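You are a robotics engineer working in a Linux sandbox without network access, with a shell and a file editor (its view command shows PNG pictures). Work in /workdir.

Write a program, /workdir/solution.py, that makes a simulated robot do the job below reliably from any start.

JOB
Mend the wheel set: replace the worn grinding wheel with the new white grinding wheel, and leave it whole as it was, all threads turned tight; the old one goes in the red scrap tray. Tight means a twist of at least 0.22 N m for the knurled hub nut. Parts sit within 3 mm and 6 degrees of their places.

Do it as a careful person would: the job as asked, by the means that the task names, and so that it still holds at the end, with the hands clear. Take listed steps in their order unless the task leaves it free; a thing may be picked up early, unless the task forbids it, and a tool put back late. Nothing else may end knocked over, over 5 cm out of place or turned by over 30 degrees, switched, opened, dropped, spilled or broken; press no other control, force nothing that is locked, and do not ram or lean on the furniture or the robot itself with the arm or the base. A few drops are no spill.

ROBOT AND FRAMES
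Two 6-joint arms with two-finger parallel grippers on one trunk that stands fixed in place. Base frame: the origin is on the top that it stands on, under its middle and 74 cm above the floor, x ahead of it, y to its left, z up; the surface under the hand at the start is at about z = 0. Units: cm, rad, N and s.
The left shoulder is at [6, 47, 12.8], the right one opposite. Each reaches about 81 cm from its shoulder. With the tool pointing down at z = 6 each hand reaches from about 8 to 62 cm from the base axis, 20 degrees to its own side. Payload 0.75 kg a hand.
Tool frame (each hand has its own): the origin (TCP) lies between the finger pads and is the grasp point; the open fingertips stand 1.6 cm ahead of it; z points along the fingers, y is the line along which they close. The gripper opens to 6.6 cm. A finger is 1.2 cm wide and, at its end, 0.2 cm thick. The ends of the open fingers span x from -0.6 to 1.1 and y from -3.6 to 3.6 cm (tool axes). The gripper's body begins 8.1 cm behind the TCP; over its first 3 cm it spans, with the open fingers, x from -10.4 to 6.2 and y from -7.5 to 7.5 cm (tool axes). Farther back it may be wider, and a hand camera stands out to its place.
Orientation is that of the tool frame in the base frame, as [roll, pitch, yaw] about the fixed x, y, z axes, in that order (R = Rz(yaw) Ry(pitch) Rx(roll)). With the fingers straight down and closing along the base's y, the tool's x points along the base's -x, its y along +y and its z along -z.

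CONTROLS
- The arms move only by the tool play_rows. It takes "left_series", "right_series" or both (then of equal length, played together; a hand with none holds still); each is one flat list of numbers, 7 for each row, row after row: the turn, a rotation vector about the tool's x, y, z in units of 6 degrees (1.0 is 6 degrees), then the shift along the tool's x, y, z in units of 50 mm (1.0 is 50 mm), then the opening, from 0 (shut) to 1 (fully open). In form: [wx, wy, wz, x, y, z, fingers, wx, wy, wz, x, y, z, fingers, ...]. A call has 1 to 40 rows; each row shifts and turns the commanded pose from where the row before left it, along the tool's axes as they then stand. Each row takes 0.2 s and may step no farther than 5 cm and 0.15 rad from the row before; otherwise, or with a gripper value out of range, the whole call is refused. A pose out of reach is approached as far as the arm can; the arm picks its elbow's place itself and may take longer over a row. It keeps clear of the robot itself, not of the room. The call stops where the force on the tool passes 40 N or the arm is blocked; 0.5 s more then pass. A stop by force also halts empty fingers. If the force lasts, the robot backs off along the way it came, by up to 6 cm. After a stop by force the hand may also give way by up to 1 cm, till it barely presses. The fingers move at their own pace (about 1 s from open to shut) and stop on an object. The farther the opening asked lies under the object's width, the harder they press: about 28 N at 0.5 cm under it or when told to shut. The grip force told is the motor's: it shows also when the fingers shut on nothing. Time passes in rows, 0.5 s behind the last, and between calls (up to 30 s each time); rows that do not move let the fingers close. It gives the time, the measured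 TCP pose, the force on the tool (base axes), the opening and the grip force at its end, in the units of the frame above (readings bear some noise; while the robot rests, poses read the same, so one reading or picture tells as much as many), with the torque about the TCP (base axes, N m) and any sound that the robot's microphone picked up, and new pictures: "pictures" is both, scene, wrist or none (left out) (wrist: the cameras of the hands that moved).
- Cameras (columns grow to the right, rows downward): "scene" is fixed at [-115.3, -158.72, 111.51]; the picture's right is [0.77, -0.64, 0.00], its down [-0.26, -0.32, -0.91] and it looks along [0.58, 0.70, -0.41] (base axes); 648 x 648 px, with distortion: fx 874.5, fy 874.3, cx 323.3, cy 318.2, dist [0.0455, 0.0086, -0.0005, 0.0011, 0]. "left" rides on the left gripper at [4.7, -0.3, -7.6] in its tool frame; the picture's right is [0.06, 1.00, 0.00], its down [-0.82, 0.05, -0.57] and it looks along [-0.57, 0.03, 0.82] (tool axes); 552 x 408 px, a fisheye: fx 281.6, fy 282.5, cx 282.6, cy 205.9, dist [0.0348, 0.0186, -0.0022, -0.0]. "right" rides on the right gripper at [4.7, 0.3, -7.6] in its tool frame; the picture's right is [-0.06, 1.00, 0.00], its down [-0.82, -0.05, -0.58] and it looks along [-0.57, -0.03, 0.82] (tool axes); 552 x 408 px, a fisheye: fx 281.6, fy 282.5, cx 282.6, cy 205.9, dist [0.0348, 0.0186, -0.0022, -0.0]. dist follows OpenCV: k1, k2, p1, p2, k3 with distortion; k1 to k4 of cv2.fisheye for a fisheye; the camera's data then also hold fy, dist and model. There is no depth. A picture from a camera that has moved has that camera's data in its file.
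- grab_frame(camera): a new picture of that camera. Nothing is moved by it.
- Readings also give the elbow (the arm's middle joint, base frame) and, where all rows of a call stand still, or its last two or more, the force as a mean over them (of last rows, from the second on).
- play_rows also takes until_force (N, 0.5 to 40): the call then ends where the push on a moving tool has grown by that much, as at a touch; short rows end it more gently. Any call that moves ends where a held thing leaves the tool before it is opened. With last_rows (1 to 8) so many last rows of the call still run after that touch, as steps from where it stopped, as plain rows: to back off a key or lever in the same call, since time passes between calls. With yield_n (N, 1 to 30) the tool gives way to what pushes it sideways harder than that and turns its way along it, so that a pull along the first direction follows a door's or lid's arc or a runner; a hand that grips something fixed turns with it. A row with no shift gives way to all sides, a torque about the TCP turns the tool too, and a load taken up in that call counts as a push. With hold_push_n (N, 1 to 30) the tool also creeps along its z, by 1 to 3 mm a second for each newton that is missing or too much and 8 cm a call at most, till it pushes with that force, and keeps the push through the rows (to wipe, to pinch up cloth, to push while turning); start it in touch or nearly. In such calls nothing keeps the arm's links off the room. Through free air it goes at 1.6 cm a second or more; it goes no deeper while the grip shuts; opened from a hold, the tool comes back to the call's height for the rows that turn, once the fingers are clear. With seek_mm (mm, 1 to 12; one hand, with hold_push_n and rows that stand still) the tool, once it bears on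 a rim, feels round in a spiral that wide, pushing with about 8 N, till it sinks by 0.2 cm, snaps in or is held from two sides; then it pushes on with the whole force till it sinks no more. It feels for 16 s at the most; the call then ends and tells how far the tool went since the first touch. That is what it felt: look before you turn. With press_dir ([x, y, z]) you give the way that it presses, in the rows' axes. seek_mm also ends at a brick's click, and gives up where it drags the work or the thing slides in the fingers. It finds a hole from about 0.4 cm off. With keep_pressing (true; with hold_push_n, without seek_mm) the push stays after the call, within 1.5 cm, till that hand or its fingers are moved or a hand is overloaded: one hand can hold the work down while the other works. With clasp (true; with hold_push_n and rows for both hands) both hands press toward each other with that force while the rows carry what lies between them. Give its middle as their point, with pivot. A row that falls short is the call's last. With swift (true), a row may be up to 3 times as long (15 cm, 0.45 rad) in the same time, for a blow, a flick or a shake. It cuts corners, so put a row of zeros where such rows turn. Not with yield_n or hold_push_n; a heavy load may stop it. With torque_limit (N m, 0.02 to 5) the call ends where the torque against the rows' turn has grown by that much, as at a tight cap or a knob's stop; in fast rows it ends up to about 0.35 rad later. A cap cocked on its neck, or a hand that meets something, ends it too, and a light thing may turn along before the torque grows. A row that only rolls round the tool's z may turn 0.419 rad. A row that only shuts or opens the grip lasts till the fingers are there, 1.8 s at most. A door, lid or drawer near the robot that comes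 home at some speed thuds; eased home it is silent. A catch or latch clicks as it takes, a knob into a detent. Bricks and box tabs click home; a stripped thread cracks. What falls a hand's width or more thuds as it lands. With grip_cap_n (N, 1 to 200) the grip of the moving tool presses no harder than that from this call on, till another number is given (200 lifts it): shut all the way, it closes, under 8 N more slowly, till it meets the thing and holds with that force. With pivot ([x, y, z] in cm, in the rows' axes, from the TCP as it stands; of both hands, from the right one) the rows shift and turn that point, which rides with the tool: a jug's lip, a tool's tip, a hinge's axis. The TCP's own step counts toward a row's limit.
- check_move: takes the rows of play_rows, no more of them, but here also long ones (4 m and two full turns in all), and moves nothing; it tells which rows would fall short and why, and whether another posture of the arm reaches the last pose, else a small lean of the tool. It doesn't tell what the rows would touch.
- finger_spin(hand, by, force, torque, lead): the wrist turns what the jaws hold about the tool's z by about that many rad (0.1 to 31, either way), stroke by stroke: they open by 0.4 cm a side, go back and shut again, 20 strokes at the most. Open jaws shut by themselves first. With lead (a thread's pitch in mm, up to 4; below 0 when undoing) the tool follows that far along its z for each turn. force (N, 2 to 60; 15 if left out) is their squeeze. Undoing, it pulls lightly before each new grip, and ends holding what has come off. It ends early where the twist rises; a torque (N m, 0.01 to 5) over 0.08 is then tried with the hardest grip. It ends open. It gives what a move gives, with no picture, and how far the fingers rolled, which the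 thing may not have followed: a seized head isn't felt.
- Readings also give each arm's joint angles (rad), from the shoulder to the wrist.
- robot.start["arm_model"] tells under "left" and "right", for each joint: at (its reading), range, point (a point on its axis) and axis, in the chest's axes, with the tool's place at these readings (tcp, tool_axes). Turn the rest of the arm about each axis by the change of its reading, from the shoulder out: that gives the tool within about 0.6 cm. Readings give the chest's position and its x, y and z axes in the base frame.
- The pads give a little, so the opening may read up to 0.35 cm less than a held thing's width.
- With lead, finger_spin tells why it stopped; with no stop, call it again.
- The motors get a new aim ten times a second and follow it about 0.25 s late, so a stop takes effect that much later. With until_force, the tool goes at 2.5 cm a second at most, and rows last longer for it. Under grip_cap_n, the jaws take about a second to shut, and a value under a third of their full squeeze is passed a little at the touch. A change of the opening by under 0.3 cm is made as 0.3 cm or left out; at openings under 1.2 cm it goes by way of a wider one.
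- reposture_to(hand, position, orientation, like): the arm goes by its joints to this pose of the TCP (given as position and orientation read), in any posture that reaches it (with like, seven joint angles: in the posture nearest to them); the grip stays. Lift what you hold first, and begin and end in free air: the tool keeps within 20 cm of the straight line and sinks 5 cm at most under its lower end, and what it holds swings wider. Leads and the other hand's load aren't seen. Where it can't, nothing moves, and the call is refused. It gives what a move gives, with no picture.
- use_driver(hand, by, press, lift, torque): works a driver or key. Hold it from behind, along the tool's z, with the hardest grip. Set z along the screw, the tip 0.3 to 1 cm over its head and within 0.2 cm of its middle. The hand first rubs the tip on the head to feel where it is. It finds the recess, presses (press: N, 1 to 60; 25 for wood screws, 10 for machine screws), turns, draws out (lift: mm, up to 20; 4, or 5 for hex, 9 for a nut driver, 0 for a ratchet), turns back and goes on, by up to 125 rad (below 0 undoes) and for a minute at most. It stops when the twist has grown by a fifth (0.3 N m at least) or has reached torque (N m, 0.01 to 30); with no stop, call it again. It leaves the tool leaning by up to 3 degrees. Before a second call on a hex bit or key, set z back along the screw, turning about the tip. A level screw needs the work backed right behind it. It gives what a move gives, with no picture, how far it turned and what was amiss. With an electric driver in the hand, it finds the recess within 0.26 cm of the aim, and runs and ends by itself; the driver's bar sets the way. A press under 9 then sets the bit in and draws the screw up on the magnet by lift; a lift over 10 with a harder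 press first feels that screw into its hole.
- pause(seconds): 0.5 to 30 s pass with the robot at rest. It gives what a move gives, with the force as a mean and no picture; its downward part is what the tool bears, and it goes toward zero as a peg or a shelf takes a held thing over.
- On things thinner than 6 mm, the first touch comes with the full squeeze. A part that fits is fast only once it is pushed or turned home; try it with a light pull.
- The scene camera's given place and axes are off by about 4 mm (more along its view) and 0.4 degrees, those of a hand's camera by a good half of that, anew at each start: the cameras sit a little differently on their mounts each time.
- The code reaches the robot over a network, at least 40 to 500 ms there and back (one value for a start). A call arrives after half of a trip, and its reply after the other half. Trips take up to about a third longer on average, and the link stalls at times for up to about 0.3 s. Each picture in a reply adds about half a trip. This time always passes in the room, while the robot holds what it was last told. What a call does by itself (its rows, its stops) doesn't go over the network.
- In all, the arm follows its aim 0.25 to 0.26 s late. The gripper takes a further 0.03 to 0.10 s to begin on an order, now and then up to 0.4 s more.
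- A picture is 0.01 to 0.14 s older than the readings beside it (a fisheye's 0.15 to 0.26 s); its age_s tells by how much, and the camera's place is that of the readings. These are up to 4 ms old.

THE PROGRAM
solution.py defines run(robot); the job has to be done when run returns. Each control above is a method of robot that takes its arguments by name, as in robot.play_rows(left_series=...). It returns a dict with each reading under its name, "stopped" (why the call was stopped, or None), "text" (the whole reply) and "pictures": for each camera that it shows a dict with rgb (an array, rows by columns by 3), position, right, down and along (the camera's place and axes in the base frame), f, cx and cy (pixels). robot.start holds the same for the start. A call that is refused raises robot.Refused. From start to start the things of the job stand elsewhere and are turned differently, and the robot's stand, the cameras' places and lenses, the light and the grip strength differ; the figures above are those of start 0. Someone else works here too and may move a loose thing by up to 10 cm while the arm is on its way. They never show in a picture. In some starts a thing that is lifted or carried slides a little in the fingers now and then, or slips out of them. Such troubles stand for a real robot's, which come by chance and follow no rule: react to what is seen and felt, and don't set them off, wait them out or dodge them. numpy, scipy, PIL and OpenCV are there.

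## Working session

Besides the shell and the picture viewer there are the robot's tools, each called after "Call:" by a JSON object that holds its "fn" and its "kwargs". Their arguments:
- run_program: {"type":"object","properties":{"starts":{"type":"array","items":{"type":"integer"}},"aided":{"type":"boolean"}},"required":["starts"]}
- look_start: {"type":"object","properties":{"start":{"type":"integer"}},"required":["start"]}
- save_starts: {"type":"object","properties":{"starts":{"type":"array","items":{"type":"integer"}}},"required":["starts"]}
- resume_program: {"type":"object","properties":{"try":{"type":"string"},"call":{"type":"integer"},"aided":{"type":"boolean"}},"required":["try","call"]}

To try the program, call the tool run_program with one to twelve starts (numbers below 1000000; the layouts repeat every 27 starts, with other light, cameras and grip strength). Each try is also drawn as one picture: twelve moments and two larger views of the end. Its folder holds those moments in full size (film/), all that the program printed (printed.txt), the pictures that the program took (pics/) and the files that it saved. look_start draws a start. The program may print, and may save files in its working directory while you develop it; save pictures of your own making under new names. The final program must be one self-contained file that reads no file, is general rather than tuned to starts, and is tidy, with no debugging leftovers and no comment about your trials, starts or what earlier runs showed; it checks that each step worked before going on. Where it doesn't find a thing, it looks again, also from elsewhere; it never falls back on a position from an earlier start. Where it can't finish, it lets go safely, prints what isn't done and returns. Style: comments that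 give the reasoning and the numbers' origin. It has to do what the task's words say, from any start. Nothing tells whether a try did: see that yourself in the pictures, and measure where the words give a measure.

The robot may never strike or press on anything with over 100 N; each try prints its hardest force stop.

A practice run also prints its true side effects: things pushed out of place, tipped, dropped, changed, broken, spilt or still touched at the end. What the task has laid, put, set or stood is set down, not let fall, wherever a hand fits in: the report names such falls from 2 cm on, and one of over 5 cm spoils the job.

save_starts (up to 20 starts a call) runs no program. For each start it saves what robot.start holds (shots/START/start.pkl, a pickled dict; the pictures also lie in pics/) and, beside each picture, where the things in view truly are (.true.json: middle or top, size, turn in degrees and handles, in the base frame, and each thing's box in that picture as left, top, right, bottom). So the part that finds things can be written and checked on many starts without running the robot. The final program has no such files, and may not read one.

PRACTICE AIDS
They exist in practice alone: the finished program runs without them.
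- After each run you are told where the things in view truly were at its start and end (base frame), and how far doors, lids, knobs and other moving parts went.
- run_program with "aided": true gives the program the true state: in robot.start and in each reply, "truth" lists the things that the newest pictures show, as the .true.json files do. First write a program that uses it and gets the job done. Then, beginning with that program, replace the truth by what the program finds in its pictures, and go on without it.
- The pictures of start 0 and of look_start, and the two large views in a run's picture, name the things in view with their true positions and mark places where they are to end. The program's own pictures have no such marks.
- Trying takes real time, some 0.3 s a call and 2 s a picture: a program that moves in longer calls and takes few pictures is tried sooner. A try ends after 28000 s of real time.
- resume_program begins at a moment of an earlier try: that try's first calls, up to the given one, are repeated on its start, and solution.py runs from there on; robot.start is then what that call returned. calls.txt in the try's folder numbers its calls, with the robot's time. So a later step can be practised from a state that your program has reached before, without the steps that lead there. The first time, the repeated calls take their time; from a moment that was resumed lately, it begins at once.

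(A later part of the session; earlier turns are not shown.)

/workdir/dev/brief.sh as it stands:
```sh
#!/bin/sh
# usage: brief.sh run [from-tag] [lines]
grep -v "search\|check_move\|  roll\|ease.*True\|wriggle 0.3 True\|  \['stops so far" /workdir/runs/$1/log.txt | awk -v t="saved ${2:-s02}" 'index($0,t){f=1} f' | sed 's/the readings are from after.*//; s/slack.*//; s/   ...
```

```bash
cd /workdir; cat src/80_handling.py
```

```text
# ---------------------------------------------------------------- moving a part

# The nut's twist in N m as read, which includes up to 0.1 of the wrist's friction: what is aimed at,
# and what is still enough for the 0.22 that is asked.
TIGHT, TIGHT_ENOUGH = 0.5, 0.35


class Handler(Bench):
    """Takes parts and sets them down. A step that fails brings the hand back into free air
    and raises a Mishap."""

    def __init__(self, robot):
        super().__init__(robot)
        self.planner = Planner(self.room)
        self.way = None  # the one that is being followed
        self.watched = []  # views of the present part in the fingers; a further one is taken from elsewhere
        self.screwed = True  # whether the nut is on its thread; one that only lies on it is just lifted off

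    def refind(self, thing, views, reach=13.0):
        """Follow a thing that may have been shifted. Returns whether the views show it."""
        turn = 0.2 if thing.name == "tray" else 0.0
        step = min(thing.radius / 5, 1.5)
        trials = grid(thing.p, reach, step, thing.p[2], np.unique(turn * np.arange(-4, 5)))
        found, score = self.search(views, thing, trials, step, turn)
        if score < FOUND:
            return False
        before = thing.p, thing.R
        thing.p, thing.R = found[:3], about(2, found[3]) @ thing.R
        # Steel has look-alikes on the wheels and the bench, so a large shift is believed only by its edges.
        if self.fit(views, thing, turn / 2) > MATCHED or np.linalg.norm(thing.p - before[0]) < 2.0:
            return True
        thing.p, thing.R = before
        return False

    def holds(self, arm):
        """Whether the part is still between the fingers. Notes where that puts it."""
        part, (p, R) = arm.held, arm.pose
        part.p, part.R = p + R @ arm.in_hand[0], R @ arm.in_hand[1]
        if arm.gap < grip_width(part) - 0.45:  # the pads give by up to 0.35 cm
            arm.held, arm.weight = None, 0.0
        return arm.held is not None

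    def check_grip(self, way, low=False):
        """Make sure of the part. If it is lost while the hand is `low` at its place, the hand rises."""
        arm = way.arm
        if not self.holds(arm):
            if low:
                # The fingers may have shut on the spindle. If they are quite shut they may be in a ring's bore.
                arm.fingers(arm.gap if way.part.is_wheel or arm.gap < 0.5 else FULL_GAP)
                arm.glide(way.laden[0], step=0.8)
            arm.fingers(FULL_GAP)  # shut fingers hide much of the camera's view
            raise Mishap(f"the {way.part.name} is not in the fingers")

    def measure_grip(self, way, views):
        """See how the part sits in the fingers, since it shifts there as it is gripped and carried."""
        self.check_grip(way)
        arm, part, things = way.arm, way.part, self.room.things
        p, R = arm.pose
        if part.is_wheel:
            trials = grid(np.zeros(3), 3.0, 0.5, 0)
            trials[:, :3] = part.p + trials[:, :3] @ part.R.T
            found, score = Search(views, part, things).best(trials, 0.5) if views else (None, 0.0)
            if score < FOUND:
                raise Mishap(f"the {part.name} does not show in the fingers")
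            part.p = found[:3]
            adjust(views, things, [([part], [0.5, 0.5, 0.2, 0.05, 0.05, 0])], slack=(0.15, 0.004))
        else:
            # A ring may have slid toward the fingertips or turned about the line between the pads,
            # so the fit starts from several such poses.
            pads, fits = p + 0.8 * R[:, 2], []
            meant = p + R @ way.in_hand[0], R @ way.in_hand[1]
            for slide, tilt in itertools.product((0.0, 0.7, 1.4), (0.0, -0.25, 0.25)):
                turn = from_rotvec(tilt * R[:, 1])
                part.p, part.R = pads + turn @ (meant[0] + slide * R[:, 2] - pads), turn @ meant[1]
                edges, = adjust(views, [part], [([part], [0.4, 0.4, 0.4, 0.08, 0.08, 0])],
                                reaches=(16, 10, 6, 3) if slide or tilt else (6, 4, 3))
                # Its foot's edge is easily taken for its top's, which puts it farther along the line of
                # sight. Its weight can't have moved it sideways like that, so such a fit counts for less.
                aside = (part.p + part.R[:, 2] * part.height / 2 - pads) @ np.cross(R[:, 1], UP)
                tilt = np.linalg.norm(np.cross(part.R[:, 2], meant[1][:, 2]))
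                fits.append((edges.weight.mean() * (1 - tilt / 1.5) * np.exp(-2 * aside ** 2), tilt, part.p, part.R))
            _, tilt, part.p, part.R = max(fits, key=lambda fit: fit[0])
            # Shading on a ring's walls feigns a tilt of up to 0.14 rad, so only a larger one is believed.
            if tilt < 0.14:
                part.R = meant[1]
                adjust(views, things, [([part], [0.4, 0.4, 0.3, 0, 0, 0])], reaches=(6, 4, 3))
        arm.in_hand = R.T @ (part.p - p), R.T @ part.R

    def pick_up(self, way):
        """Take a part and lift it clear. Returns False, with nothing touched, if it has been shifted."""
        self.way, arm, part = way, way.arm, way.part
        self.go_home(self.room.other(arm))
        self.travel(arm, way.q[-1])
        arm.fingers(FULL_GAP)
        if part.on is not self.hub:
            if not self.refind(part, [arm.look(self.room)]):
                raise Mishap(f"the {part.name} is not where it was")
            if np.linalg.norm(part.p - way.place) > 1.0:
                # A rest or a ring that bears it has been shifted along; on anything wider it has only slid.
                under = self.room.under(part)
                for thing in under * all(thing.radius < 5 for thing in under):
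                    thing.p = np.r_[part.p[:2], thing.p[2]]
                return False
        way.place = part.p
        way.lay_out()
        if not arm.allows(arm.line(way.empty[::-1] + way.laden[::-1]), way.gap):
            raise Mishap(f"the robot will not let its hand go to the {part.name} that way")
        self.reach_in(way)
        if threaded(part, part.on) and self.screwed:
            self.unscrew(way)
        self.lift(way)
        return True

    def reach_in(self, way):
        arm, (p, R) = way.arm, way.laden[-1]
        if way.gap < FULL_GAP:
            arm.fingers(way.gap)
        # Stop short first: beside a wheel's rim, or with the fingertips just over a ring. Then put
        # the tips in by only so much that a finger which lands on the part doesn't press hard.
        near = way.empty[-2::-1] if way.part.is_wheel else [(p + (way.part.height + 0.3) * UP, R)]
        poses = list(zip(*between(near + [(p, R)], 0.4, 0.025)))
        first = next(i for i, pose in enumerate(poses) if np.linalg.norm(pose[0] - poses[0][0]) > 1.3)
        arm.settle(poses[0])
        if not (arm.ease(*poses[1:first + 1]) and arm.ease(*poses[first:])):
            arm.glide(*near[::-1], way.empty[-1], step=0.8)
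            raise Mishap(f"the fingers did not get round the {way.part.name}")
        arm.settle()

    def lift(self, way):
        arm, part = way.arm, way.part
        if part.is_wheel and part.on is not self.hub:
            arm.weight = 0.3 * WHEEL_WEIGHT  # the lower finger tips the wheel up as it closes
            arm.fingers(1.5, rows=5)
        arm.fingers(0.0)
        arm.held, arm.in_hand = part, way.in_hand
        if self.holds(arm) and arm.gap < grip_width(part) + 0.45:
            arm.weight = WHEEL_WEIGHT if part.is_wheel else 0.0
            # On the spindle a short pull first, and then one of 4 cm at a time, shows a jam before it is forced.
            poses = list(zip(*between(way.laden[::-1], 0.4, 0.02)))[1:]
            stages = np.r_[0, 3, np.arange(9, len(poses) - 3, 10 if part.on is self.hub else 99), len(poses)]
            for first, last in zip(stages, stages[1:]):
                risen = arm.ease(*poses[first:last], give=0.8)
                self.check_grip(way, low=True)
                if not risen:
                    self.screwed |= threaded(part, part.on)
                    arm.ease(way.laden[-1])
                    break
            else:
                part.on = None
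                return
        part.p, part.R = way.place, np.eye(3)
        self.let_go(way)
        raise Mishap(f"the {part.name} did not come up")

    def let_go(self, way):
        """Open the fingers, at a wheel so slowly that the lower one lets it down, and draw back."""
        arm = way.arm
        arm.held, arm.weight = None, 0.4 * arm.weight
        arm.fingers(way.gap, rows=int(1.5 * max(way.gap - arm.gap, 0)) + 1 if way.part.is_wheel else 1)
        arm.weight = 0.0
        if way.part.is_wheel:
            arm.glide(*way.empty[:-1], step=0.45, turn=0.04)
        arm.glide(way.empty[-1])

    def watch(self, way):
        """Views of the part in the fingers and of its place. A hand sees a ring that it holds from
        above, but a wheel only edge on, so there the other hand has to look."""
        arm, part = way.arm, way.part
        if not part.is_wheel:
            return [arm.look(self.room)]
        arm.rest()
        arm.claim = way.q
        try:
            views = self.look_at(self.room.other(arm), part.p - 3 * UP, (26, 34, 42),
                                 [part] + self.room.group(way.on), self.watched,
                                 way.on if way.on.name == "rest" else None)
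        finally:
            arm.claim = None
        self.watched += views
        return views

    def carry(self, on, place):
        """Bring the held part over its place, following a rest or tray that has been shifted.

        Returns the way to set it down and the views taken there."""
        arm, part = self.way.arm, self.way.part
        for _ in range(4):
            self.go_home(self.room.other(arm))
            way = self.planner.onward(self.way, on, place)
            if way is None:
                raise Mishap(f"no way was found to carry the {part.name} to its place")
            self.way, path = way, self.planner.carry(way, arm.goal)
            if not arm.allows(np.vstack([path[::3], way.q]), way.gap):
                raise Mishap(f"the robot will not let its hand carry the {part.name} that way")
            stopped = arm.play(path)
            self.check_grip(way)
            if stopped:
                raise Mishap(f"the {arm.side} arm was stopped: {stopped}")
            views = self.watch(way)
            self.measure_grip(way, views)
            if on is not None and on.name in ("rest", "tray"):
                if not self.refind(on, views):
                    raise Mishap(f"the {on.name} is not where it was")
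                place = place_on(part, on)
            if np.linalg.norm(place - way.place) < 1.5:
                way.place = place
                return way, views
        raise Mishap(f"the {on.name} does not stay in its place")

    def lower(self, way, views):
        """Bring the held part down to its seat. Where it catches, lift it, look again and try anew."""
        for _ in range(3):
            way.lay_out(way.arm.in_hand)
            down = self.descend(way)
            self.check_grip(way, low=True)
            if down:
                return
            way.arm.ease(way.laden[0])
            way.arm.rest()
            self.measure_grip(way, [views[0].arm.look(self.room)])
        raise Mishap(f"the {way.part.name} does not go down to its seat")

    def descend(self, way):
        arm, (top, _), (p, R) = way.arm, way.laden[0], way.laden[-1]
        # On the spindle a part can catch on the tip and on the step under the thread.
        levels = [top + (foot - OVER_SPINDLE) * UP for foot in (SPINDLE_TIP, SPINDLE_STEP)
                  if way.on is self.hub and foot > way.place[2]]
        if arm.glide(((levels + [p])[0] + 1.2 * UP, R)):
            return False
        self.check_grip(way, low=True)
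        arm.settle(within=0.17 if levels else 0.3)
        for level in levels:
            for width in (0.3, 0.5):
                passed = arm.wriggle(level + 0.15 * UP, level - 0.7 * UP, R, width)
                self.check_grip(way, low=True)
                if passed:
                    break
            else:
                return False
        if not levels:
            arm.weight *= 0.6  # the wheel's far side is borne from here on
        return arm.ease((p, R), give=0.55)

    def set_down(self, on, place):
        """Carry the held part to its place, set it down there and see that it stays."""
        way, views = self.carry(on, place)
        arm, part, place = way.arm, way.part, way.place
        self.lower(way, views)
        part.p, part.R, part.on = place, np.eye(3), on
        tight = True
        if threaded(part, on):
            arm.held = None
            tight = self.screw_on(arm)
            part.p = place = self.hub.p + SEATS["nut"] * UP
        self.let_go(way)
        if not tight:
            raise Mishap("the nut did not run down its thread and tighten")
        if not self.refind(part, [views[0].arm.look(self.room)], reach=4.0):
            raise Mishap(f"the {part.name} does not show at its place")
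        if np.linalg.norm(part.p - place) > {"hub": 0.5, "rest": 1.0, "tray": 3.5}.get(on and on.name, 2.0):
            raise Mishap(f"the {part.name} is not on its seat")
        if on is self.hub:
            part.p = place

    def lay_flat(self, ring):
        """Tip over a ring that has landed on its rim, so that it can be gripped from above."""
        arm, start, (over, beside, through) = self.planner.tipping(ring)
        self.go_home(self.room.other(arm))
        self.travel(arm, start)
        arm.fingers(0.0)
        for pose in zip(*between([over, beside, through], 1.3)):  # in short moves, so that a block is noticed early
            if not arm.ease(pose, give=0.6):
                break
        arm.glide((arm.chain.pose(arm.goal)[0] + 1.5 * UP, over[1]), over)
        arm.fingers(FULL_GAP)

    def grip_nut(self, arm, spin):
        """Take a new grip on the nut with the wrist turned to an end of its range. Returns whether it is there."""
        (nut,) = self.room.named("nut")
        arm.fingers(6.2)
        arm.roll(spin)
        # At this height the fingers have the nut wherever it is on its 6 mm of thread.
        arm.settle((self.hub.p + from_above(nut, SEATS["nut"])[0], axes(-UP, arm.pose[1][:, 0])), within=0.2)
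        arm.fingers(0.0)
        return abs(arm.gap - grip_width(nut)) < 0.45

    def unscrew(self, way):
        """The nut has 4 to 4.6 turns of thread; six strokes make 5.4 turns."""
        arm, spin = way.arm, way.arm.spin
        for _ in range(6):
            if not self.grip_nut(arm, STROKE) or arm.roll(-STROKE):
                break
        else:
            self.screwed = False
        arm.fingers(FULL_GAP)
        arm.roll(spin)
        way.place = way.part.p = place_on(way.part, self.hub)
        way.lay_out()
        arm.settle(way.laden[-1])

    def screw_on(self, arm):
        """Run the nut down under a light push and tighten it in small steps.

        Returns whether it got tight, and no earlier than at the end of its thread."""
        spin, turns, twist, self.screwed = arm.spin, 0.0, 0.0, True
        for _ in range(9):
            if not self.grip_nut(arm, -STROKE):
                break
            p, R = arm.chain.pose(arm.goal)
            arm.glide((p - 0.25 * UP, R))
            if arm.roll(STROKE, torque_limit=0.3):
                for _ in range(12):
                    if twist < TIGHT and arm.spin < STROKE:
                        arm.roll(arm.spin + 0.06)
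                        twist = max(twist, arm.twist)
            turns += (arm.spin + STROKE) / (2 * np.pi)
            if twist > TIGHT_ENOUGH:
                break
        arm.fingers(FULL_GAP)
        arm.roll(spin)
        print(f"The nut went down by {turns:.1f} turns and took a twist of {twist:.2f} N m.")
        return twist > TIGHT_ENOUGH and turns > 3.3
```

```bash
cd /workdir; cat src/70_survey.py; cat src/60_ways.py
```

```text
# ---------------------------------------------------------------- knowing the bench

# The least score of marks that counts as the thing: near where it is expected, and anywhere on the bench.
FOUND, SURE = 0.6, 0.68
MATCHED = 0.16  # the least match of a thing's edges; grain and shade give edges that are not there up to 0.15


def grid(centre, reach, step, z, turns=(0.0,)):
    """Trials for a Search within `reach` of a place."""
    side = np.arange(-reach, reach + 0.01, step)
    trials = np.stack(np.meshgrid(centre[0] + side, centre[1] + side, z, turns), -1).reshape(-1, 4)
    return trials[np.hypot(*(trials[:, :2] - centre[:2]).T) <= reach]


def wheel_set(place):
    """The hub with all its parts as they are at the start."""
    hub = Thing("hub", place * [1, 1, 0])
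    return [hub] + [Thing(name, hub.p + seat * UP, on=hub) for name, seat in SEATS.items() if name != "white wheel"]


class Bench:
    """Moves empty hands, takes pictures and keeps the room's things up to date with them."""

    def __init__(self, robot):
        self.robot = robot
        self.arms = [Arm(robot, side) for side in ("left", "right")]
        self.room, self.hub = Room(self.arms), None

    def travel(self, arm, goal):
        """Swing an empty hand to a posture along a clear route."""
        for attempt in range(4):
            route = self.room.route(arm, goal, direct=attempt == 0)
            if route is None:
                continue
            try:
                for via in route:
                    arm.swing(via)
                return
            except self.robot.Refused:
                pass  # the robot's own check is stricter than this route's; try another one
        raise Mishap(f"no clear route for the {arm.side} arm")

    def go_home(self, arm):
        if np.abs(arm.goal - arm.home).max() > 0.2:
            self.travel(arm, arm.home)

    def look_at(self, arm, target, distances, looked_at=(), unlike=(), below=None):
        """A list of one view of a place, or of none if the arm has no posture for it.

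        It is taken from the nearest posture, or from the one most unlike some earlier views."""
        q = self.room.viewpoints(arm, target, distances, looked_at, below)
        merit = -np.abs(q - arm.goal).max(1)
        earlier = [view.q for view in unlike if view.arm is arm]
        if earlier:
            # Turns of the wrist's roll and spin count less, since they have twice the others' range.
            apart = np.linalg.norm((q[:, None] - earlier) * [2, 1.5, 1.5, 0.6, 1, 0.5], axis=2).min(1)
            merit = apart + 0.25 * merit
        for _ in range(min(len(q), 4)):
            try:
                self.travel(arm, q[merit.argmax()])
                return [arm.look(self.room)]
            except Mishap:
                merit -= 10 * (np.abs(q - q[merit.argmax()]).max(1) < 0.6)
        return []

    def search(self, views, thing, trials, step, turn=0.0):
        """The best place for a thing among trials, and its score. It can't stand in another thing."""
        others = [t for t in self.room.things if t is not thing and t is not thing.on and t.on is not thing]
        apart = np.min([t.distance(trials[:, :3] + UP * thing.height / 2)
                        for t in others if t.on is None or t.on is not thing.on], 0)
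        trials = trials[apart > 0.75 * min(thing.radius, 4.0)]
        return Search(views, thing, others).best(trials, step, turn) if views and len(trials) else (None, 0.0)

    def fit(self, views, thing, turn=0.0):
        """Shift a thing, and turn it with this spread, onto its edges. Returns how well they match."""
        things = self.room.things
        edges = adjust(views, things, [([thing], [1.0, 1.0, 0, 0, 0, turn])], reaches=(12, 8, 5, 3, 2))
        return np.concatenate([found.weight[found.thing == things.index(thing)] for found in edges] + [[0]]).mean()

    def discover(self, views, thing, trials, step, turn=0.0):
        """Add a thing to the room if the views show it."""
        found, score = self.search(views, thing, trials, step, turn)
        if score >= SURE:
            thing.p, thing.R = found[:3], about(2, found[3]) @ thing.R
            self.room.things.append(thing)
        return score >= SURE

    def survey(self):
        """Find all things and calibrate both arms by them."""
        room, middle = self.room, self.room.middle + 8 * UP
        room.unknown_up_to = 27.0  # the tallest thing on the bench is the leaflet
        for arm in self.arms:
            self.go_home(arm)
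        views = []
        for arm in self.arms * 3:
            views += self.look_at(arm, middle, (34, 40), unlike=views)
            pink = Thing("pink wheel", middle)
            found, score = self.search(views[-1:], pink, grid(middle, 30, 1.0, SEATS[pink.name]), 1.0)
            if score >= FOUND:
                break
            self.go_home(arm)
        else:
            raise Trouble("the wheel set was not found")
        room.things += wheel_set(found[:3])
        self.hub, room.middle = room.named("hub")[0], found[:3]
        room.unknown_up_to = 19.0  # the views of the wheel set are all near it, far from the leaflet
        views = self.calibrate(arm)
        for attempt in range(8):
            missing = self.find_the_rest(views)
            if not missing:
                break
            for arm in self.arms:  # look round the wheel set, a quarter at a time and then in between
                views += self.look_at(arm, self.hub.p + 25 * heading(attempt * np.pi * 0.625), (45, 55), unlike=views)
                self.go_home(arm)
        else:
            raise Trouble(f"the {missing} was not found")
        self.turn_tray(views)
        loose = [(room.group(thing), [1, 1, 0, 0, 0, 0.1 * (thing.name in ("hub", "tray"))])
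                 for thing in room.things if thing.name in ("hub", "tray", "rest")]
        loose += [([thing], [0.2, 0.2, 0, 0, 0, 0]) for thing in room.things if thing.is_wheel]  # play in the bore
        adjust(views, room.things, loose, arms=self.arms)
        room.unknown_up_to = 0.0

    def turn_tray(self, views):
        """The tray is so nearly square that only its whole silhouette tells the long side from the short one."""
        (tray,), fits = self.room.named("tray"), []
        for pose in [(tray.p, about(2, turn) @ tray.R) for turn in (0, np.pi / 2)]:
            tray.p, tray.R = pose
            self.fit(views, tray, 0.1)
            fits.append((sum(view.misfit(tray, self.room.things) for view in views), tray.p, tray.R))
        _, tray.p, tray.R = min(fits, key=lambda fit: fit[0])

    def calibrate(self, first):
        """Fit the arms' error figures so that six unlike views from each hand agree on where the
        wheel set stands. Returns those views."""
        stack, views, used, edges = self.room.group(self.hub), [], [], []
        for arm in (first, self.room.other(first)):
            for _ in range(14):
                if sum(view.arm is arm for view in used) == 6:
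                    break
                for view in self.look_at(arm, self.hub.p + 9 * UP, (24, 32), stack, views):
                    views.append(view)
                    # The readings are too far off for edges to be matched at once: first find the set in
                    # this view alone, then let the camera go to wherever fits the set's outline best.
                    pink = Thing("pink wheel", self.hub.p)
                    found, score = Search([view], pink, []).best(grid(pink.p, 12, 0.8, SEATS[pink.name]), 0.8)
                    if score >= FOUND:
                        edges += adjust([view], wheel_set(found[:3]), slack=(2.0, 0.06), reaches=(10, 7, 5, 3))
                        used.append(view)
                        view.slack[:] = 0
                        view.place()
            self.go_home(arm)
            if sum(view.arm is arm for view in used) < 4:
                raise Trouble(f"the {arm.side} hand got too few views of the wheel set to be calibrated")
        loose = [(stack, [5, 5, 0, 0, 0, 0.1])]
        adjust(used, stack, loose, arms=self.arms, reaches=(100,), edges=edges)
        adjust(used, stack, loose, arms=self.arms, reaches=(6, 4, 3))
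        return used

    def find_the_rest(self, views):
        """Search the views for the things round the wheel set. Returns the name of one still missing."""
        room, centre = self.room, self.hub.p
        if not room.named("leaflet"):
            # It leans back by 31 degrees and is set up to face the wheel set, more or less.
            trials = np.array([np.r_[centre + away * heading(bearing), bearing + skew]
                               for away in np.arange(14, 40, 2.0) for bearing in np.arange(0, 6.28, 0.1)
                               for skew in np.arange(-0.5, 0.51, 0.1)])
            self.discover(views, Thing("leaflet", centre, about(1, 0.54)), trials, 2.0, 0.1)
        if not room.named("tray"):
            self.discover(views, Thing("tray", centre), grid(centre, 45, 2.0, 0, np.arange(0, 3.1, 0.2)), 2.0, 0.2)
        if not room.named("white wheel"):
            white = Thing("white wheel", centre)
            if self.discover(views, white, grid(centre, 45, 1.0, ON_REST), 1.0):
                white.on = Thing("rest", white.p * [1, 1, 0])
                room.things.append(white.on)
        for name in ("leaflet", "tray", "white wheel"):
            if not room.named(name):
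                return name
        for _ in range(3):
            if not self.discover(views, Thing("rest", centre), grid(centre, 42, 0.8, 0), 0.8):
                break
        return "free rest" if len(room.named("rest")) < 2 else None


# ---------------------------------------------------------------- ways to take and set down

TIPS = 1.6  # the fingertips stand this far ahead of the TCP
OVER_SPINDLE = SPINDLE_TIP + 1.7  # height of a part's foot when it is carried over the hub
THREAD_TOP = 15.75  # height of the nut's foot where it rests on the thread's first turn
LEANS = (0.45, -0.45, 0.8, -0.8)  # of the hand at a ring that stands where it can't be reached from straight above
STROKE = 2.85  # the last joint's range each way, less a margin


def from_above(part, foot):
    """Tool pose at a ring on the z axis. The fingertips end 0.3 cm over its foot; at the spacer higher,
    which keeps the gripper's body over the spindle's tip, and at a rest well over its plate."""
    return (foot + TIPS + {"spacer": 1.0, "rest": 1.4}.get(part.name, 0.3)) * UP, axes(-UP, heading(0))


def at_rim(height, tilt, back=0.0):
    """Tool pose at a wheel on the z axis, with a finger over and one under its rim: the wheel is too
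    wide for the gripper. The fingertips are at `height`; the hand points down by `tilt` degrees."""
    R = axes([-np.cos(np.radians(tilt)), 0, -np.sin(np.radians(tilt))], heading(np.pi / 2))
    return np.array([PINCH - TIPS + back, 0, height]) - TIPS * R[:, 2], R


def manoeuvre(part, on, foot, taking):
    """The poses that set a part down with its foot at a height on the z axis; backwards they take it.

    Returns the poses with the part (from over the place down to it), those of the empty hand
    from there on, and the fingers' gap for these."""
    base = on.name if on else "bench"
    if not part.is_wheel:
        over = from_above(part, OVER_SPINDLE if base == "hub" else foot + 6.5)
        # The nut is pressed onto its thread: one that is caught on the spindle's tip then lags by over 1 cm.
        last = 0.0 if taking else -0.2 if threaded(part, on) else 0.08
        return [over, from_above(part, foot + last)], [over], FULL_GAP
    middle, high = foot + part.height / 2, OVER_SPINDLE + part.height / 2
    if base == "hub" and taking and middle > 9:
        # On the way up the hand points up by as much as a wheel droops in the fingers, since a wheel
        # jams on the spindle at 5 degrees. The gap lets a finger in between the two wheels.
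        laden = [at_rim(high, -1.5), at_rim(middle + 0.6, -1.5), at_rim(middle + 0.05, 0)]
        return laden, [at_rim(middle + 0.1, 0.5, 4.2), at_rim(high, 10, 5)], 2.8
    if base == "hub" and taking:
        # The gripper's rail reaches 7.5 cm down at 9.7 cm behind the tips. At the lower wheel it takes
        # a tilt of 4.5 degrees to clear even the tray's floor, so the hand comes in steeply and levels late.
        laden = [at_rim(high, -1.5), at_rim(middle + 2.6, -1.5), at_rim(middle + 0.05, 4.5)]
        return laden, [at_rim(middle - 0.2, 20, 1.8), at_rim(middle, 30, 4.2), at_rim(high, 20, 5)], 2.8
    if base == "hub":
        # The lower wheel goes its last 2 cm on the lower finger as the gripper opens, so the hand stays level.
        low = max(middle + 0.1, 9.6)
        gap = FULL_GAP if low > middle + 1 else 2.7
        return [at_rim(high, 0), at_rim(low, 0)], [at_rim(low, 0, 4.5), at_rim(high, 10, 5)], gap
    if base == "rest":
        # At 14 degrees the rail clears the bench, and the wheel just touches the rest's far edge.
        return [at_rim(16, 14), at_rim(5.75, 14)], [at_rim(5.75, 14, 4.5), at_rim(17, 20, 5)], FULL_GAP
    # The wheel's far edge meets the tray's floor; the lower finger then lets the near edge down.
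    # That brings the wheel 2 to 3 cm toward the hand, so it is put in 2 cm beyond the middle.
    empty = [at_rim(3.9, 50, -2.6), at_rim(4.9, 50, 1.2), at_rim(17, 45, 4)]
    return [at_rim(16, 28, -1), at_rim(6.55, 28, -2)], empty, FULL_GAP


def smooth(chain, q):
    """Whether rows can follow joint paths: in range, with no jump and no straight wrist."""
    return ((chain.margin(q) > 0.04).all(-1) & (np.abs(q[..., 4]) > 0.22).all(-1)
            & (np.abs(np.diff(q, axis=-2)) < 0.5).all((-1, -2)))


def grip_width(part):
    return part.height if part.is_wheel else 2 * part.radius


def threaded(part, on):
    return part.name == "nut" and on is not None and on.name == "hub"


class Way:
    """A manoeuvre at a place, turned to a bearing. The `hold` is an angle of the hand on the part:
    at a wheel a half roll or none, at a ring its lean about the line between the pads."""

    def __init__(self, arm, part, on, place, taking, bearing, hold):
        self.arm, self.part, self.on, self.place = arm, part, on, np.array(place, float)
        self.taking, self.bearing, self.hold = taking, bearing, hold
        self.q, self.clearance = None, 0.0  # the postures along it and the room they leave, set by the planner
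        self.lay_out()

    def lay_out(self, in_hand=None):
        """Work out the poses, for a part that sits in the hand as meant or as measured."""
        laden, empty, self.gap = manoeuvre(self.part, self.on, self.place[2], self.taking)
        if self.part.is_wheel:
            (p, R), hold, shift = at_rim(self.part.height / 2, 0), about(2, self.hold), np.zeros(3)
        else:
            # The pads touch a ring 1 cm ahead of the TCP. A leaning fingertip's corner needs more height.
            (p, R), hold = from_above(self.part, 0), about(1, self.hold)
            shift = (1 - 0.35 * abs(self.hold)) * UP - hold @ UP
        turn = about(2, self.bearing)
        self.in_hand = -(p + R @ shift) @ R @ hold, (R @ hold).T
        poses = [(self.place * [1, 1, 0] + turn @ (p + R @ shift), turn @ R @ hold) for p, R in laden + empty]
        if in_hand is not None:
            # The part is round, so of its turn in the hand only the tilt of its axis matters.
            level = from_rotvec(np.cross(in_hand[1][:, 2], self.in_hand[1][:, 2]))
            poses = [(p + R @ (self.in_hand[0] - level @ in_hand[0]), R @ level) for p, R in poses]
        self.laden, self.empty = poses[:len(laden)], poses[len(laden):]
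        if in_hand is not None and not self.part.is_wheel:
            # A ring that sits high in the fingers is let go before their tips meet what it is put on.
            p, R = self.laden[-1]
            tips = p[2] + TIPS * R[2, 2] - 0.6 * abs(R[2, 0]) - self.part.radius * abs(R[2, 1])
            self.laden[-1] = p + max(min(self.place[2], SEATS["nut"]) + 0.1 - tips, 0) * UP, R


class Planner:
    """Chooses arm, bearing and path for bringing a part from one place to another."""

    def __init__(self, room):
        self.room = room
        self.failed = []  # ways that didn't work; those like them are the last to be chosen

    def clearance(self, arm, *arguments, **options):
        """Clearances with the idle arm at home, which is where it will be."""
        idle = self.room.other(arm)
        idle.claim = idle.home
        found = self.room.clearance(arm, *arguments, **options)
        idle.claim = None
        return found

    def ways(self, arm, part, on, place, taking, holds=None, bends=(1, -1)):
        """All ways of one arm at a place that keep clear of everything."""
        found, bearings = [], np.radians(np.arange(0, 360, 7.5 if part.is_wheel else 15))
        # A ring that has fallen into the tray can't be gripped where its walls or the worn wheel are in the way.
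        touching = self.room.group(on) if on and (part.is_wheel or on.name != "tray") else []
        turns = about(2, bearings)
        for hold in holds or ((0.0, np.pi) if part.is_wheel else (0.0,)):
            first = Way(arm, part, on, place * UP, taking, 0.0, hold)
            ps, Rs = between(first.laden + first.empty, 2.5, 0.15)
            count = len(between(first.laden, 2.5, 0.15)[0])
            for bend in bends:
                q = arm.chain.solve(place * [1, 1, 0] + ps @ np.swapaxes(turns, 1, 2), turns[:, None] @ Rs, bend)
                usable = np.flatnonzero(smooth(arm.chain, q))
                if not len(usable):
                    continue
                laden = self.clearance(arm, q[usable, :count], grip_width(part), touching, part)
                empty = self.clearance(arm, q[usable, count - 1:], first.gap, touching, part)
                if threaded(part, on):  # the hand turns all the way round there
                    spun = [np.r_[q[usable[0], count - 1, :5], spin] for spin in np.linspace(-STROKE, STROKE, 24)]
                    empty = np.minimum(empty, self.clearance(arm, spun, FULL_GAP, touching, part).min())
                for i, least in zip(usable, np.minimum(laden.min(1), empty.min(1))):
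                    if least > 0.3:
                        alike = sum(way.arm is arm and np.abs(way.q[0] - q[i, 0]).max() < 0.3 for way in self.failed)
                        found.append(Way(arm, part, on, place, taking, bearings[i], hold))
                        found[-1].q, found[-1].clearance = q[i], least - 1.2 * alike
        return found

    def carry(self, way, start):
        """Postures that bring the part from posture `start` to the beginning of a way, or None."""
        chain, part = way.arm.chain, way.part
        (p0, R0), (p1, R1) = chain.pose(start), chain.pose(way.q[0])
        aside, load = unit(np.cross(UP, p1 - p0)), load_spheres(part, *way.in_hand)
        steps = (1.8, 0.07) if part.is_wheel else (2.5, 0.12)
        for off, rise, share in itertools.product((0, 9, -9), (0, 4), (0.5, 0.25, 0.75)):
            via = p0 + share * (p1 - p0) + off * aside
            via[2] = max(p0[2], p1[2]) + rise
            poses = [(p0, R0), (via, R0 @ from_rotvec(share * to_rotvec(R0.T @ R1))), (p1, R1)]
            q = chain.solve(*between(poses, *steps), np.sign(start[4]))
            if smooth(chain, q):
                clear = self.clearance(way.arm, q, grip_width(part), carried=part, load=load)
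                if clear.min() > min(1.2, clear[0] - 0.15, clear[-1] - 0.15):
                    return q
        return None

    def pair(self, takes, puts):
        """The roomiest way to take and way to set down between which the part can be carried."""
        pairs = [(min(take.clearance, put.clearance) + 0.1 * (take.clearance + put.clearance)
                  - 0.25 * np.abs(take.q[0] - put.q[0]).max() - 0.05 * np.abs(take.q[-1] - take.arm.goal).max(),
                  take, put)
                 for take in takes for put in puts
                 if take.arm is put.arm and take.hold == put.hold and take.q[0, 4] * put.q[0, 4] > 0
                 and (take.part.name != "rest" or take.bearing == put.bearing)]  # a rest is not to be turned
        pairs.sort(key=lambda entry: -entry[0])
        # Neighbours in the list fail alike, so go on through it in growing strides.
        for i in np.unique(np.geomspace(1, len(pairs), 40).astype(int)) if pairs else ():
            _, take, put = pairs[i - 1]
            if self.carry(put, take.q[0]) is not None:
                return take, put
        return None

    def plan(self, part, on, place):
        """Ways to take a part where it is and to set it down at a place, or None."""
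        takes, puts = [], []
        for arm in self.room.arms:
            own = self.ways(arm, part, part.on, part.p, True)
            takes, puts = takes + own, puts + (self.ways(arm, part, on, place, False) if own else [])
        return self.pair(takes, puts)

    def onward(self, take, on, place):
        """A way to set down the part that was taken, from where the hand now is, or None."""
        arm = take.arm
        here = Way(arm, take.part, take.on, take.place, True, take.bearing, take.hold)
        here.q, here.clearance = arm.goal[None], GOOD
        ways = self.pair([here], self.ways(arm, take.part, on, place, False, (take.hold,), (arm.bend,)))
        return ways and ways[1]

    def rehearse(self, pink_rest):
        """Plan all moves of the wheels, with the pink one waiting on a certain rest.

        Returns the least clearance and the spheres that the hands will sweep; nothing is changed."""
        room, named = self.room, self.room.named
        things, (hub,), (tray,) = room.things, named("hub"), named("tray")
        (pink,), (worn,), (white,) = (named(colour + " wheel") for colour in ("pink", "worn", "white"))
        before = [(wheel, wheel.p, wheel.on) for wheel in (pink, worn, white)]
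        room.things = [thing for thing in things if thing.is_wheel or thing.on is not hub]
        least, swept = GOOD, []
        for wheel, on in ((pink, pink_rest), (worn, tray), (white, hub), (pink, hub)):
            ways = self.plan(wheel, on, place_on(wheel, on))
            if ways is None:
                least = 0.0
                break
            for way in ways:
                P, radii = arm_spheres(way.arm.chain, way.q, hand_spheres(way.gap))
                swept.append(np.column_stack([P.reshape(-1, 3), np.tile(radii, len(P))]))
                least = min(least, way.clearance)
            wheel.p, wheel.on = place_on(wheel, on), on
        for wheel, p, on in before:
            wheel.p, wheel.on = p, on
        room.things = things
        return least, np.vstack(swept) if swept else None

    def on_bench(self, P):
        """Those of some places that are sure to be on the bench.

        Its edge doesn't show against the floor, but it is a rectangle square to the robot,
        so it reaches at least as far each way as the things that stand on it."""
        feet = np.vstack([thing.p + circle(thing.radius, 0) for thing in self.room.things if thing.on is None])
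        return P[(P[:, 0] > feet[:, 0].min() + 3) & (P[:, 0] < feet[:, 0].max() - 3) & (np.abs(P[:, 1]) < 40)]

    def stands(self, rest):
        """Places for a rest, its own if possible and others 4 cm apart, at which a wheel on it touches nothing."""
        room, found = self.room, []
        P = np.vstack([rest.p, self.on_bench(grid(rest.p, 14.0, 1.0, 0)[:, :3])])
        skip = [rest] + room.named("leaflet")  # its block is oversize, and the hand's clearance keeps it off
        P = P[room.distance(P[:, None] + circle(7.5, ON_REST + 0.65, 48), skip).min(1) > 1.0]
        P = P[room.distance(P[:, None] + circle(4.5, 0.3), [rest]).min(1) > 0.0]
        for arm in room.arms:  # a wheel's far edge dips to 2.2 cm as it is set down
            P = P[base_distance(P[:, None] + circle(7.5, 2.2, 48), arm.chain.shoulder).min(1) > 0.6]
        for p in P[np.argsort(np.linalg.norm(P - rest.p, axis=1), kind="stable")]:
            found += [p] * all(np.linalg.norm(p - other) >= 4 for other in found)
        return found

    def waiting_place(self):
        """A free rest for the pink wheel, where that is to stand, and the room that the wheels' moves then need.

        A rest is only moved where the wheels can't be moved otherwise, or only with under 0.65 cm to spare."""
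        room, best, most = self.room, None, 0.0
        options = [(np.linalg.norm(p - rest.p), rest, p) for rest in room.named("rest")
                   if room.group(rest) == [rest] for p in self.stands(rest)]
        for shift, rest, place in sorted(options, key=lambda option: option[0])[:16]:
            if shift and most > 0.65:
                break
            if not shift or self.plan(rest, None, place):
                stands, rest.p = rest.p, place
                least, swept = self.rehearse(rest)
                rest.p = stands
                if least > most + 0.2 * (shift > 0):
                    best, most = (rest, place, swept), least
        if best is None:
            raise Trouble("the wheels cannot be moved without touching something")
        return best

    def spots(self, ring, keep_free):
        """Places (support, foot) for a ring that are clear of all things and of some spheres.

        Those on the bench come first, in order of their distance from the hub; the last resort is
        the top of a part that came off before it, and so goes back on after it."""
        room, (hub,) = self.room, self.room.named("hub")
        P = self.on_bench(grid(hub.p, 44, 2.0, 0)[:, :3])
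        P = P[np.min([room.distance(P + z * UP, [ring]) for z in (1, 4, 8)], 0) > ring.radius + 2.2]
        P = P[np.linalg.norm(P - room.named("tray")[0].p, axis=1) > 12]
        found = [(None, p) for p in P[np.argsort(np.linalg.norm(P - hub.p, axis=1))]]
        found += [(thing, place_on(ring, thing)) for thing in room.things
                  if SEATS.get(thing.name, 0) > SEATS[ring.name] and room.group(thing) == [thing]]
        return [(on, p) for on, p in found
                if (Thing(ring.name, p).distance(keep_free[:, :3]) - keep_free[:, 3]).min() > 1.5]

    def parking(self, ring, keep_free):
        """Ways to bring a ring to the first spot with room to spare, else to the roomiest; or None.

        The hand leans if it has to. Some hand that reaches the hub has to be able to take it upright there."""
        spots, best, (hub,) = self.spots(ring, keep_free), None, self.room.named("hub")
        fitter = {arm: arm if self.ways(arm, ring, hub, place_on(ring, hub), False) else self.room.other(arm)
                  for arm in self.room.arms}
        for holds in ((0.0,), LEANS):
            takes = {arm: self.ways(arm, ring, ring.on, ring.p, True, holds) for arm in self.room.arms}
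            for spot, arm in itertools.product(spots, filter(takes.get, takes)):
                most = best[1].clearance if best else 0.0
                if most > 2.0:
                    break
                puts = [way for way in self.ways(fitter[arm], ring, *spot, False) if way.clearance > most]
                if puts and (holds is LEANS or fitter[arm] is not arm):
                    puts = self.ways(arm, ring, *spot, False, {take.hold for take in takes[arm]})
                best = self.pair(takes[arm], [way for way in puts if way.clearance > most]) or best
            if best:
                return best
        return None

    def tipping(self, ring):
        """An arm, its first posture and its poses to tip over a ring that stands on its rim.

        The shut fingers push along the ring's axis near its top, toward the side with more room.
        They rise as they push, like the face that they touch; a level push only slides the ring."""
        room, options = self.room, []
        middle = ring.p + ring.R[:, 2] * ring.height / 2
        for push in (ring.R[:, 2], -ring.R[:, 2]):
            lands = middle + (ring.radius + ring.height / 2) * push
            free = min(room.distance(lands, [ring]), *(base_distance(lands, a.chain.shoulder) for a in room.arms))
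            for arm, bearing, lean, bend in itertools.product(room.arms, range(0, 360, 30), (0.0, *LEANS), (1, -1)):
                R = axes(-UP, heading(np.radians(bearing))) @ about(1, lean)
                touch = middle - ring.height / 2 * push + 0.4 * ring.radius * UP - TIPS * R[:, 2]
                poses = [(touch + along * push + up * UP, R) for along, up in ((-3.2, 6), (-3.2, -1.2), (3.2, 2.4))]
                down, across = (arm.chain.solve(*between(part), bend) for part in (poses[:2], poses[1:]))
                if smooth(arm.chain, np.vstack([down, across])):
                    least = min(self.clearance(arm, down, 0.0).min(),
                                self.clearance(arm, across, 0.0, carried=ring).min())
                    # A little chance in the choice keeps a second attempt from being the same.
                    merit = least + min(free, 8.0) - abs(lean) + 0.5 * room.random.random()
                    options += [(merit, arm, down[0], poses)] * bool(least > 0.5)
        if not options:
            raise Trouble(f"the {ring.name} stands on its rim where no hand can get at it")
        return max(options, key=lambda option: option[0])[1:]


def place_on(part, on):
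    """Where a part's foot belongs on the hub, a rest, the tray or another part."""
    seat = THREAD_TOP if part.name == "nut" else SEATS[part.name]
    return on.p * [1, 1, 0] + {"hub": seat, "rest": ON_REST, "tray": IN_TRAY}.get(on.name, on.p[2] + on.height) * UP
```

```bash
cd /workdir; sh dev/brief.sh 046_start157 s12 90; tail -30 runs/046_start157/printed.txt
```

```text
#407 809s saved s12
#407 809s PICK collar left bearing 15 roll 0 clear 2.0
#413 820s refind True collar [-5.59 24.44 -0. ] err [-0.13 -0.11 -0.05] tilt 0.0/0 true [-5.8, 24.5, 0.8]
#419 827s TRUTH brass thrust collar [-5.8 24.5 0.8] -> [-5.7 24.5 2. ] 0
#420 829s TRUTH brass thrust collar [-5.7 24.5 2. ] -> [-5.7 24.5 4.3] 0
#420 831s DROP collar hand before call
#421 831s TRUTH brass thrust collar [-5.7 24.5 4.3] -> [-6.8 23.4 0.8] 0
#421 834s ease left False z 7.56 lag [0. 0. 0.] gap 0.0 true [-18.8 20.9 0.8] tilt 0
#424 838s PRINT Trying again, since the collar is not in the fingers.
#425 838s LOCATE collar [-5.53 24.41 5.66] err [0.93 0.96 5.61] tilt 0.1/0 true [-6.8, 23.4, 0.8]
#434 857s REFUSED reposture_to it found no way there; nothing moved
#434 857s REFUSED reposture_to it found no way there; nothing moved
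#434 857s REFUSED reposture_to it found no way there; nothing moved
#435 868s REFUSED reposture_to it found no way there; nothing moved
#440 882s fits 0.29 3 None collar [-6.59 23.46 0. ] err [-0.13 0.01 -0.05] tilt 0.0/0 true [-6.8, 23.4, 0.8]
#440 882s LOCATED collar [-6.59 23.46 0. ] err [-0.13 0.01 -0.05] tilt 0.0/0 true [-6.8, 23.4, 0.8] None
#440 882s PICK collar left bearing 210 roll 0 clear 2.0
#440 882s PRINT Trying again, since no clear route for the left arm.
#441 882s LOCATE collar [-6.59 23.46 0. ] err [-0.13 0.01 -0.05] tilt 0.0/0 true [-6.8, 23.4, 0.8]
#445 904s REFUSED reposture_to it found no way there; nothing moved
#445 904s REFUSED reposture_to it found no way there; nothing moved
#445 904s REFUSED reposture_to it found no way there; nothing moved
#445 904s REFUSED reposture_to it found no way there; nothing moved
#445 904s STOPPED no clear route for the left arm Traceback (most recent call last):
 File "solution.py", line 2181, in run
 try: stage()
 ~~~~~^^
 File "solution.py", line 2015, in work
 self.bring(self.rest if name == "rest" else self.room.named(name)[0], where)
 ~~~~~~~~~~^^^^^^^^^^^^^^^^^^^^^^^^^^^^^^^^^^^^^^^^^^^^^^^^^^^^^^^^^^^^^^^^^^
 File "solution.py", line 2195, in bring
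 return b(s,p,w)
 File "solution.py", line 2117, in g
 r=f(s,*a,**k)
 File "solution.py", line 1999, in bring
 self.locate(part)
 ~~~~~~~~~~~^^^^^^
 File "solution.py", line 2117, in g
 r=f(s,*a,**k)
 File "solution.py", line 1954, in locate
 self.go_home(room.other(arm))
 ~~~~~~~~~~~~^^^^^^^^^^^^^^^^^
 File "solution.py", line 1409, in go_home
 self.travel(arm, arm.home)
 ~~~~~~~~~~~^^^^^^^^^^^^^^^
 File "solution.py", line 1405, in travel
 raise Mishap(f"no clear route for the {arm.side} arm")
<run_path>.Mishap: no clear route for the left arm

#445 904s WITHDRAW [('collar', 'hub'), ('nut', 'hub')]
#445 904s REFUSED reposture_to it found no way there; nothing moved
#448 919s END [('collar', 'hub'), ('nut', 'hub')] cpu 98.074460205 wall 777.2825980186462
Trying again, since the spacer is not in the fingers.
Trying again, since the flange is not in the fingers.
Trying again, since the collar is not in the fingers.
Trying again, since no clear route for the left arm.
```

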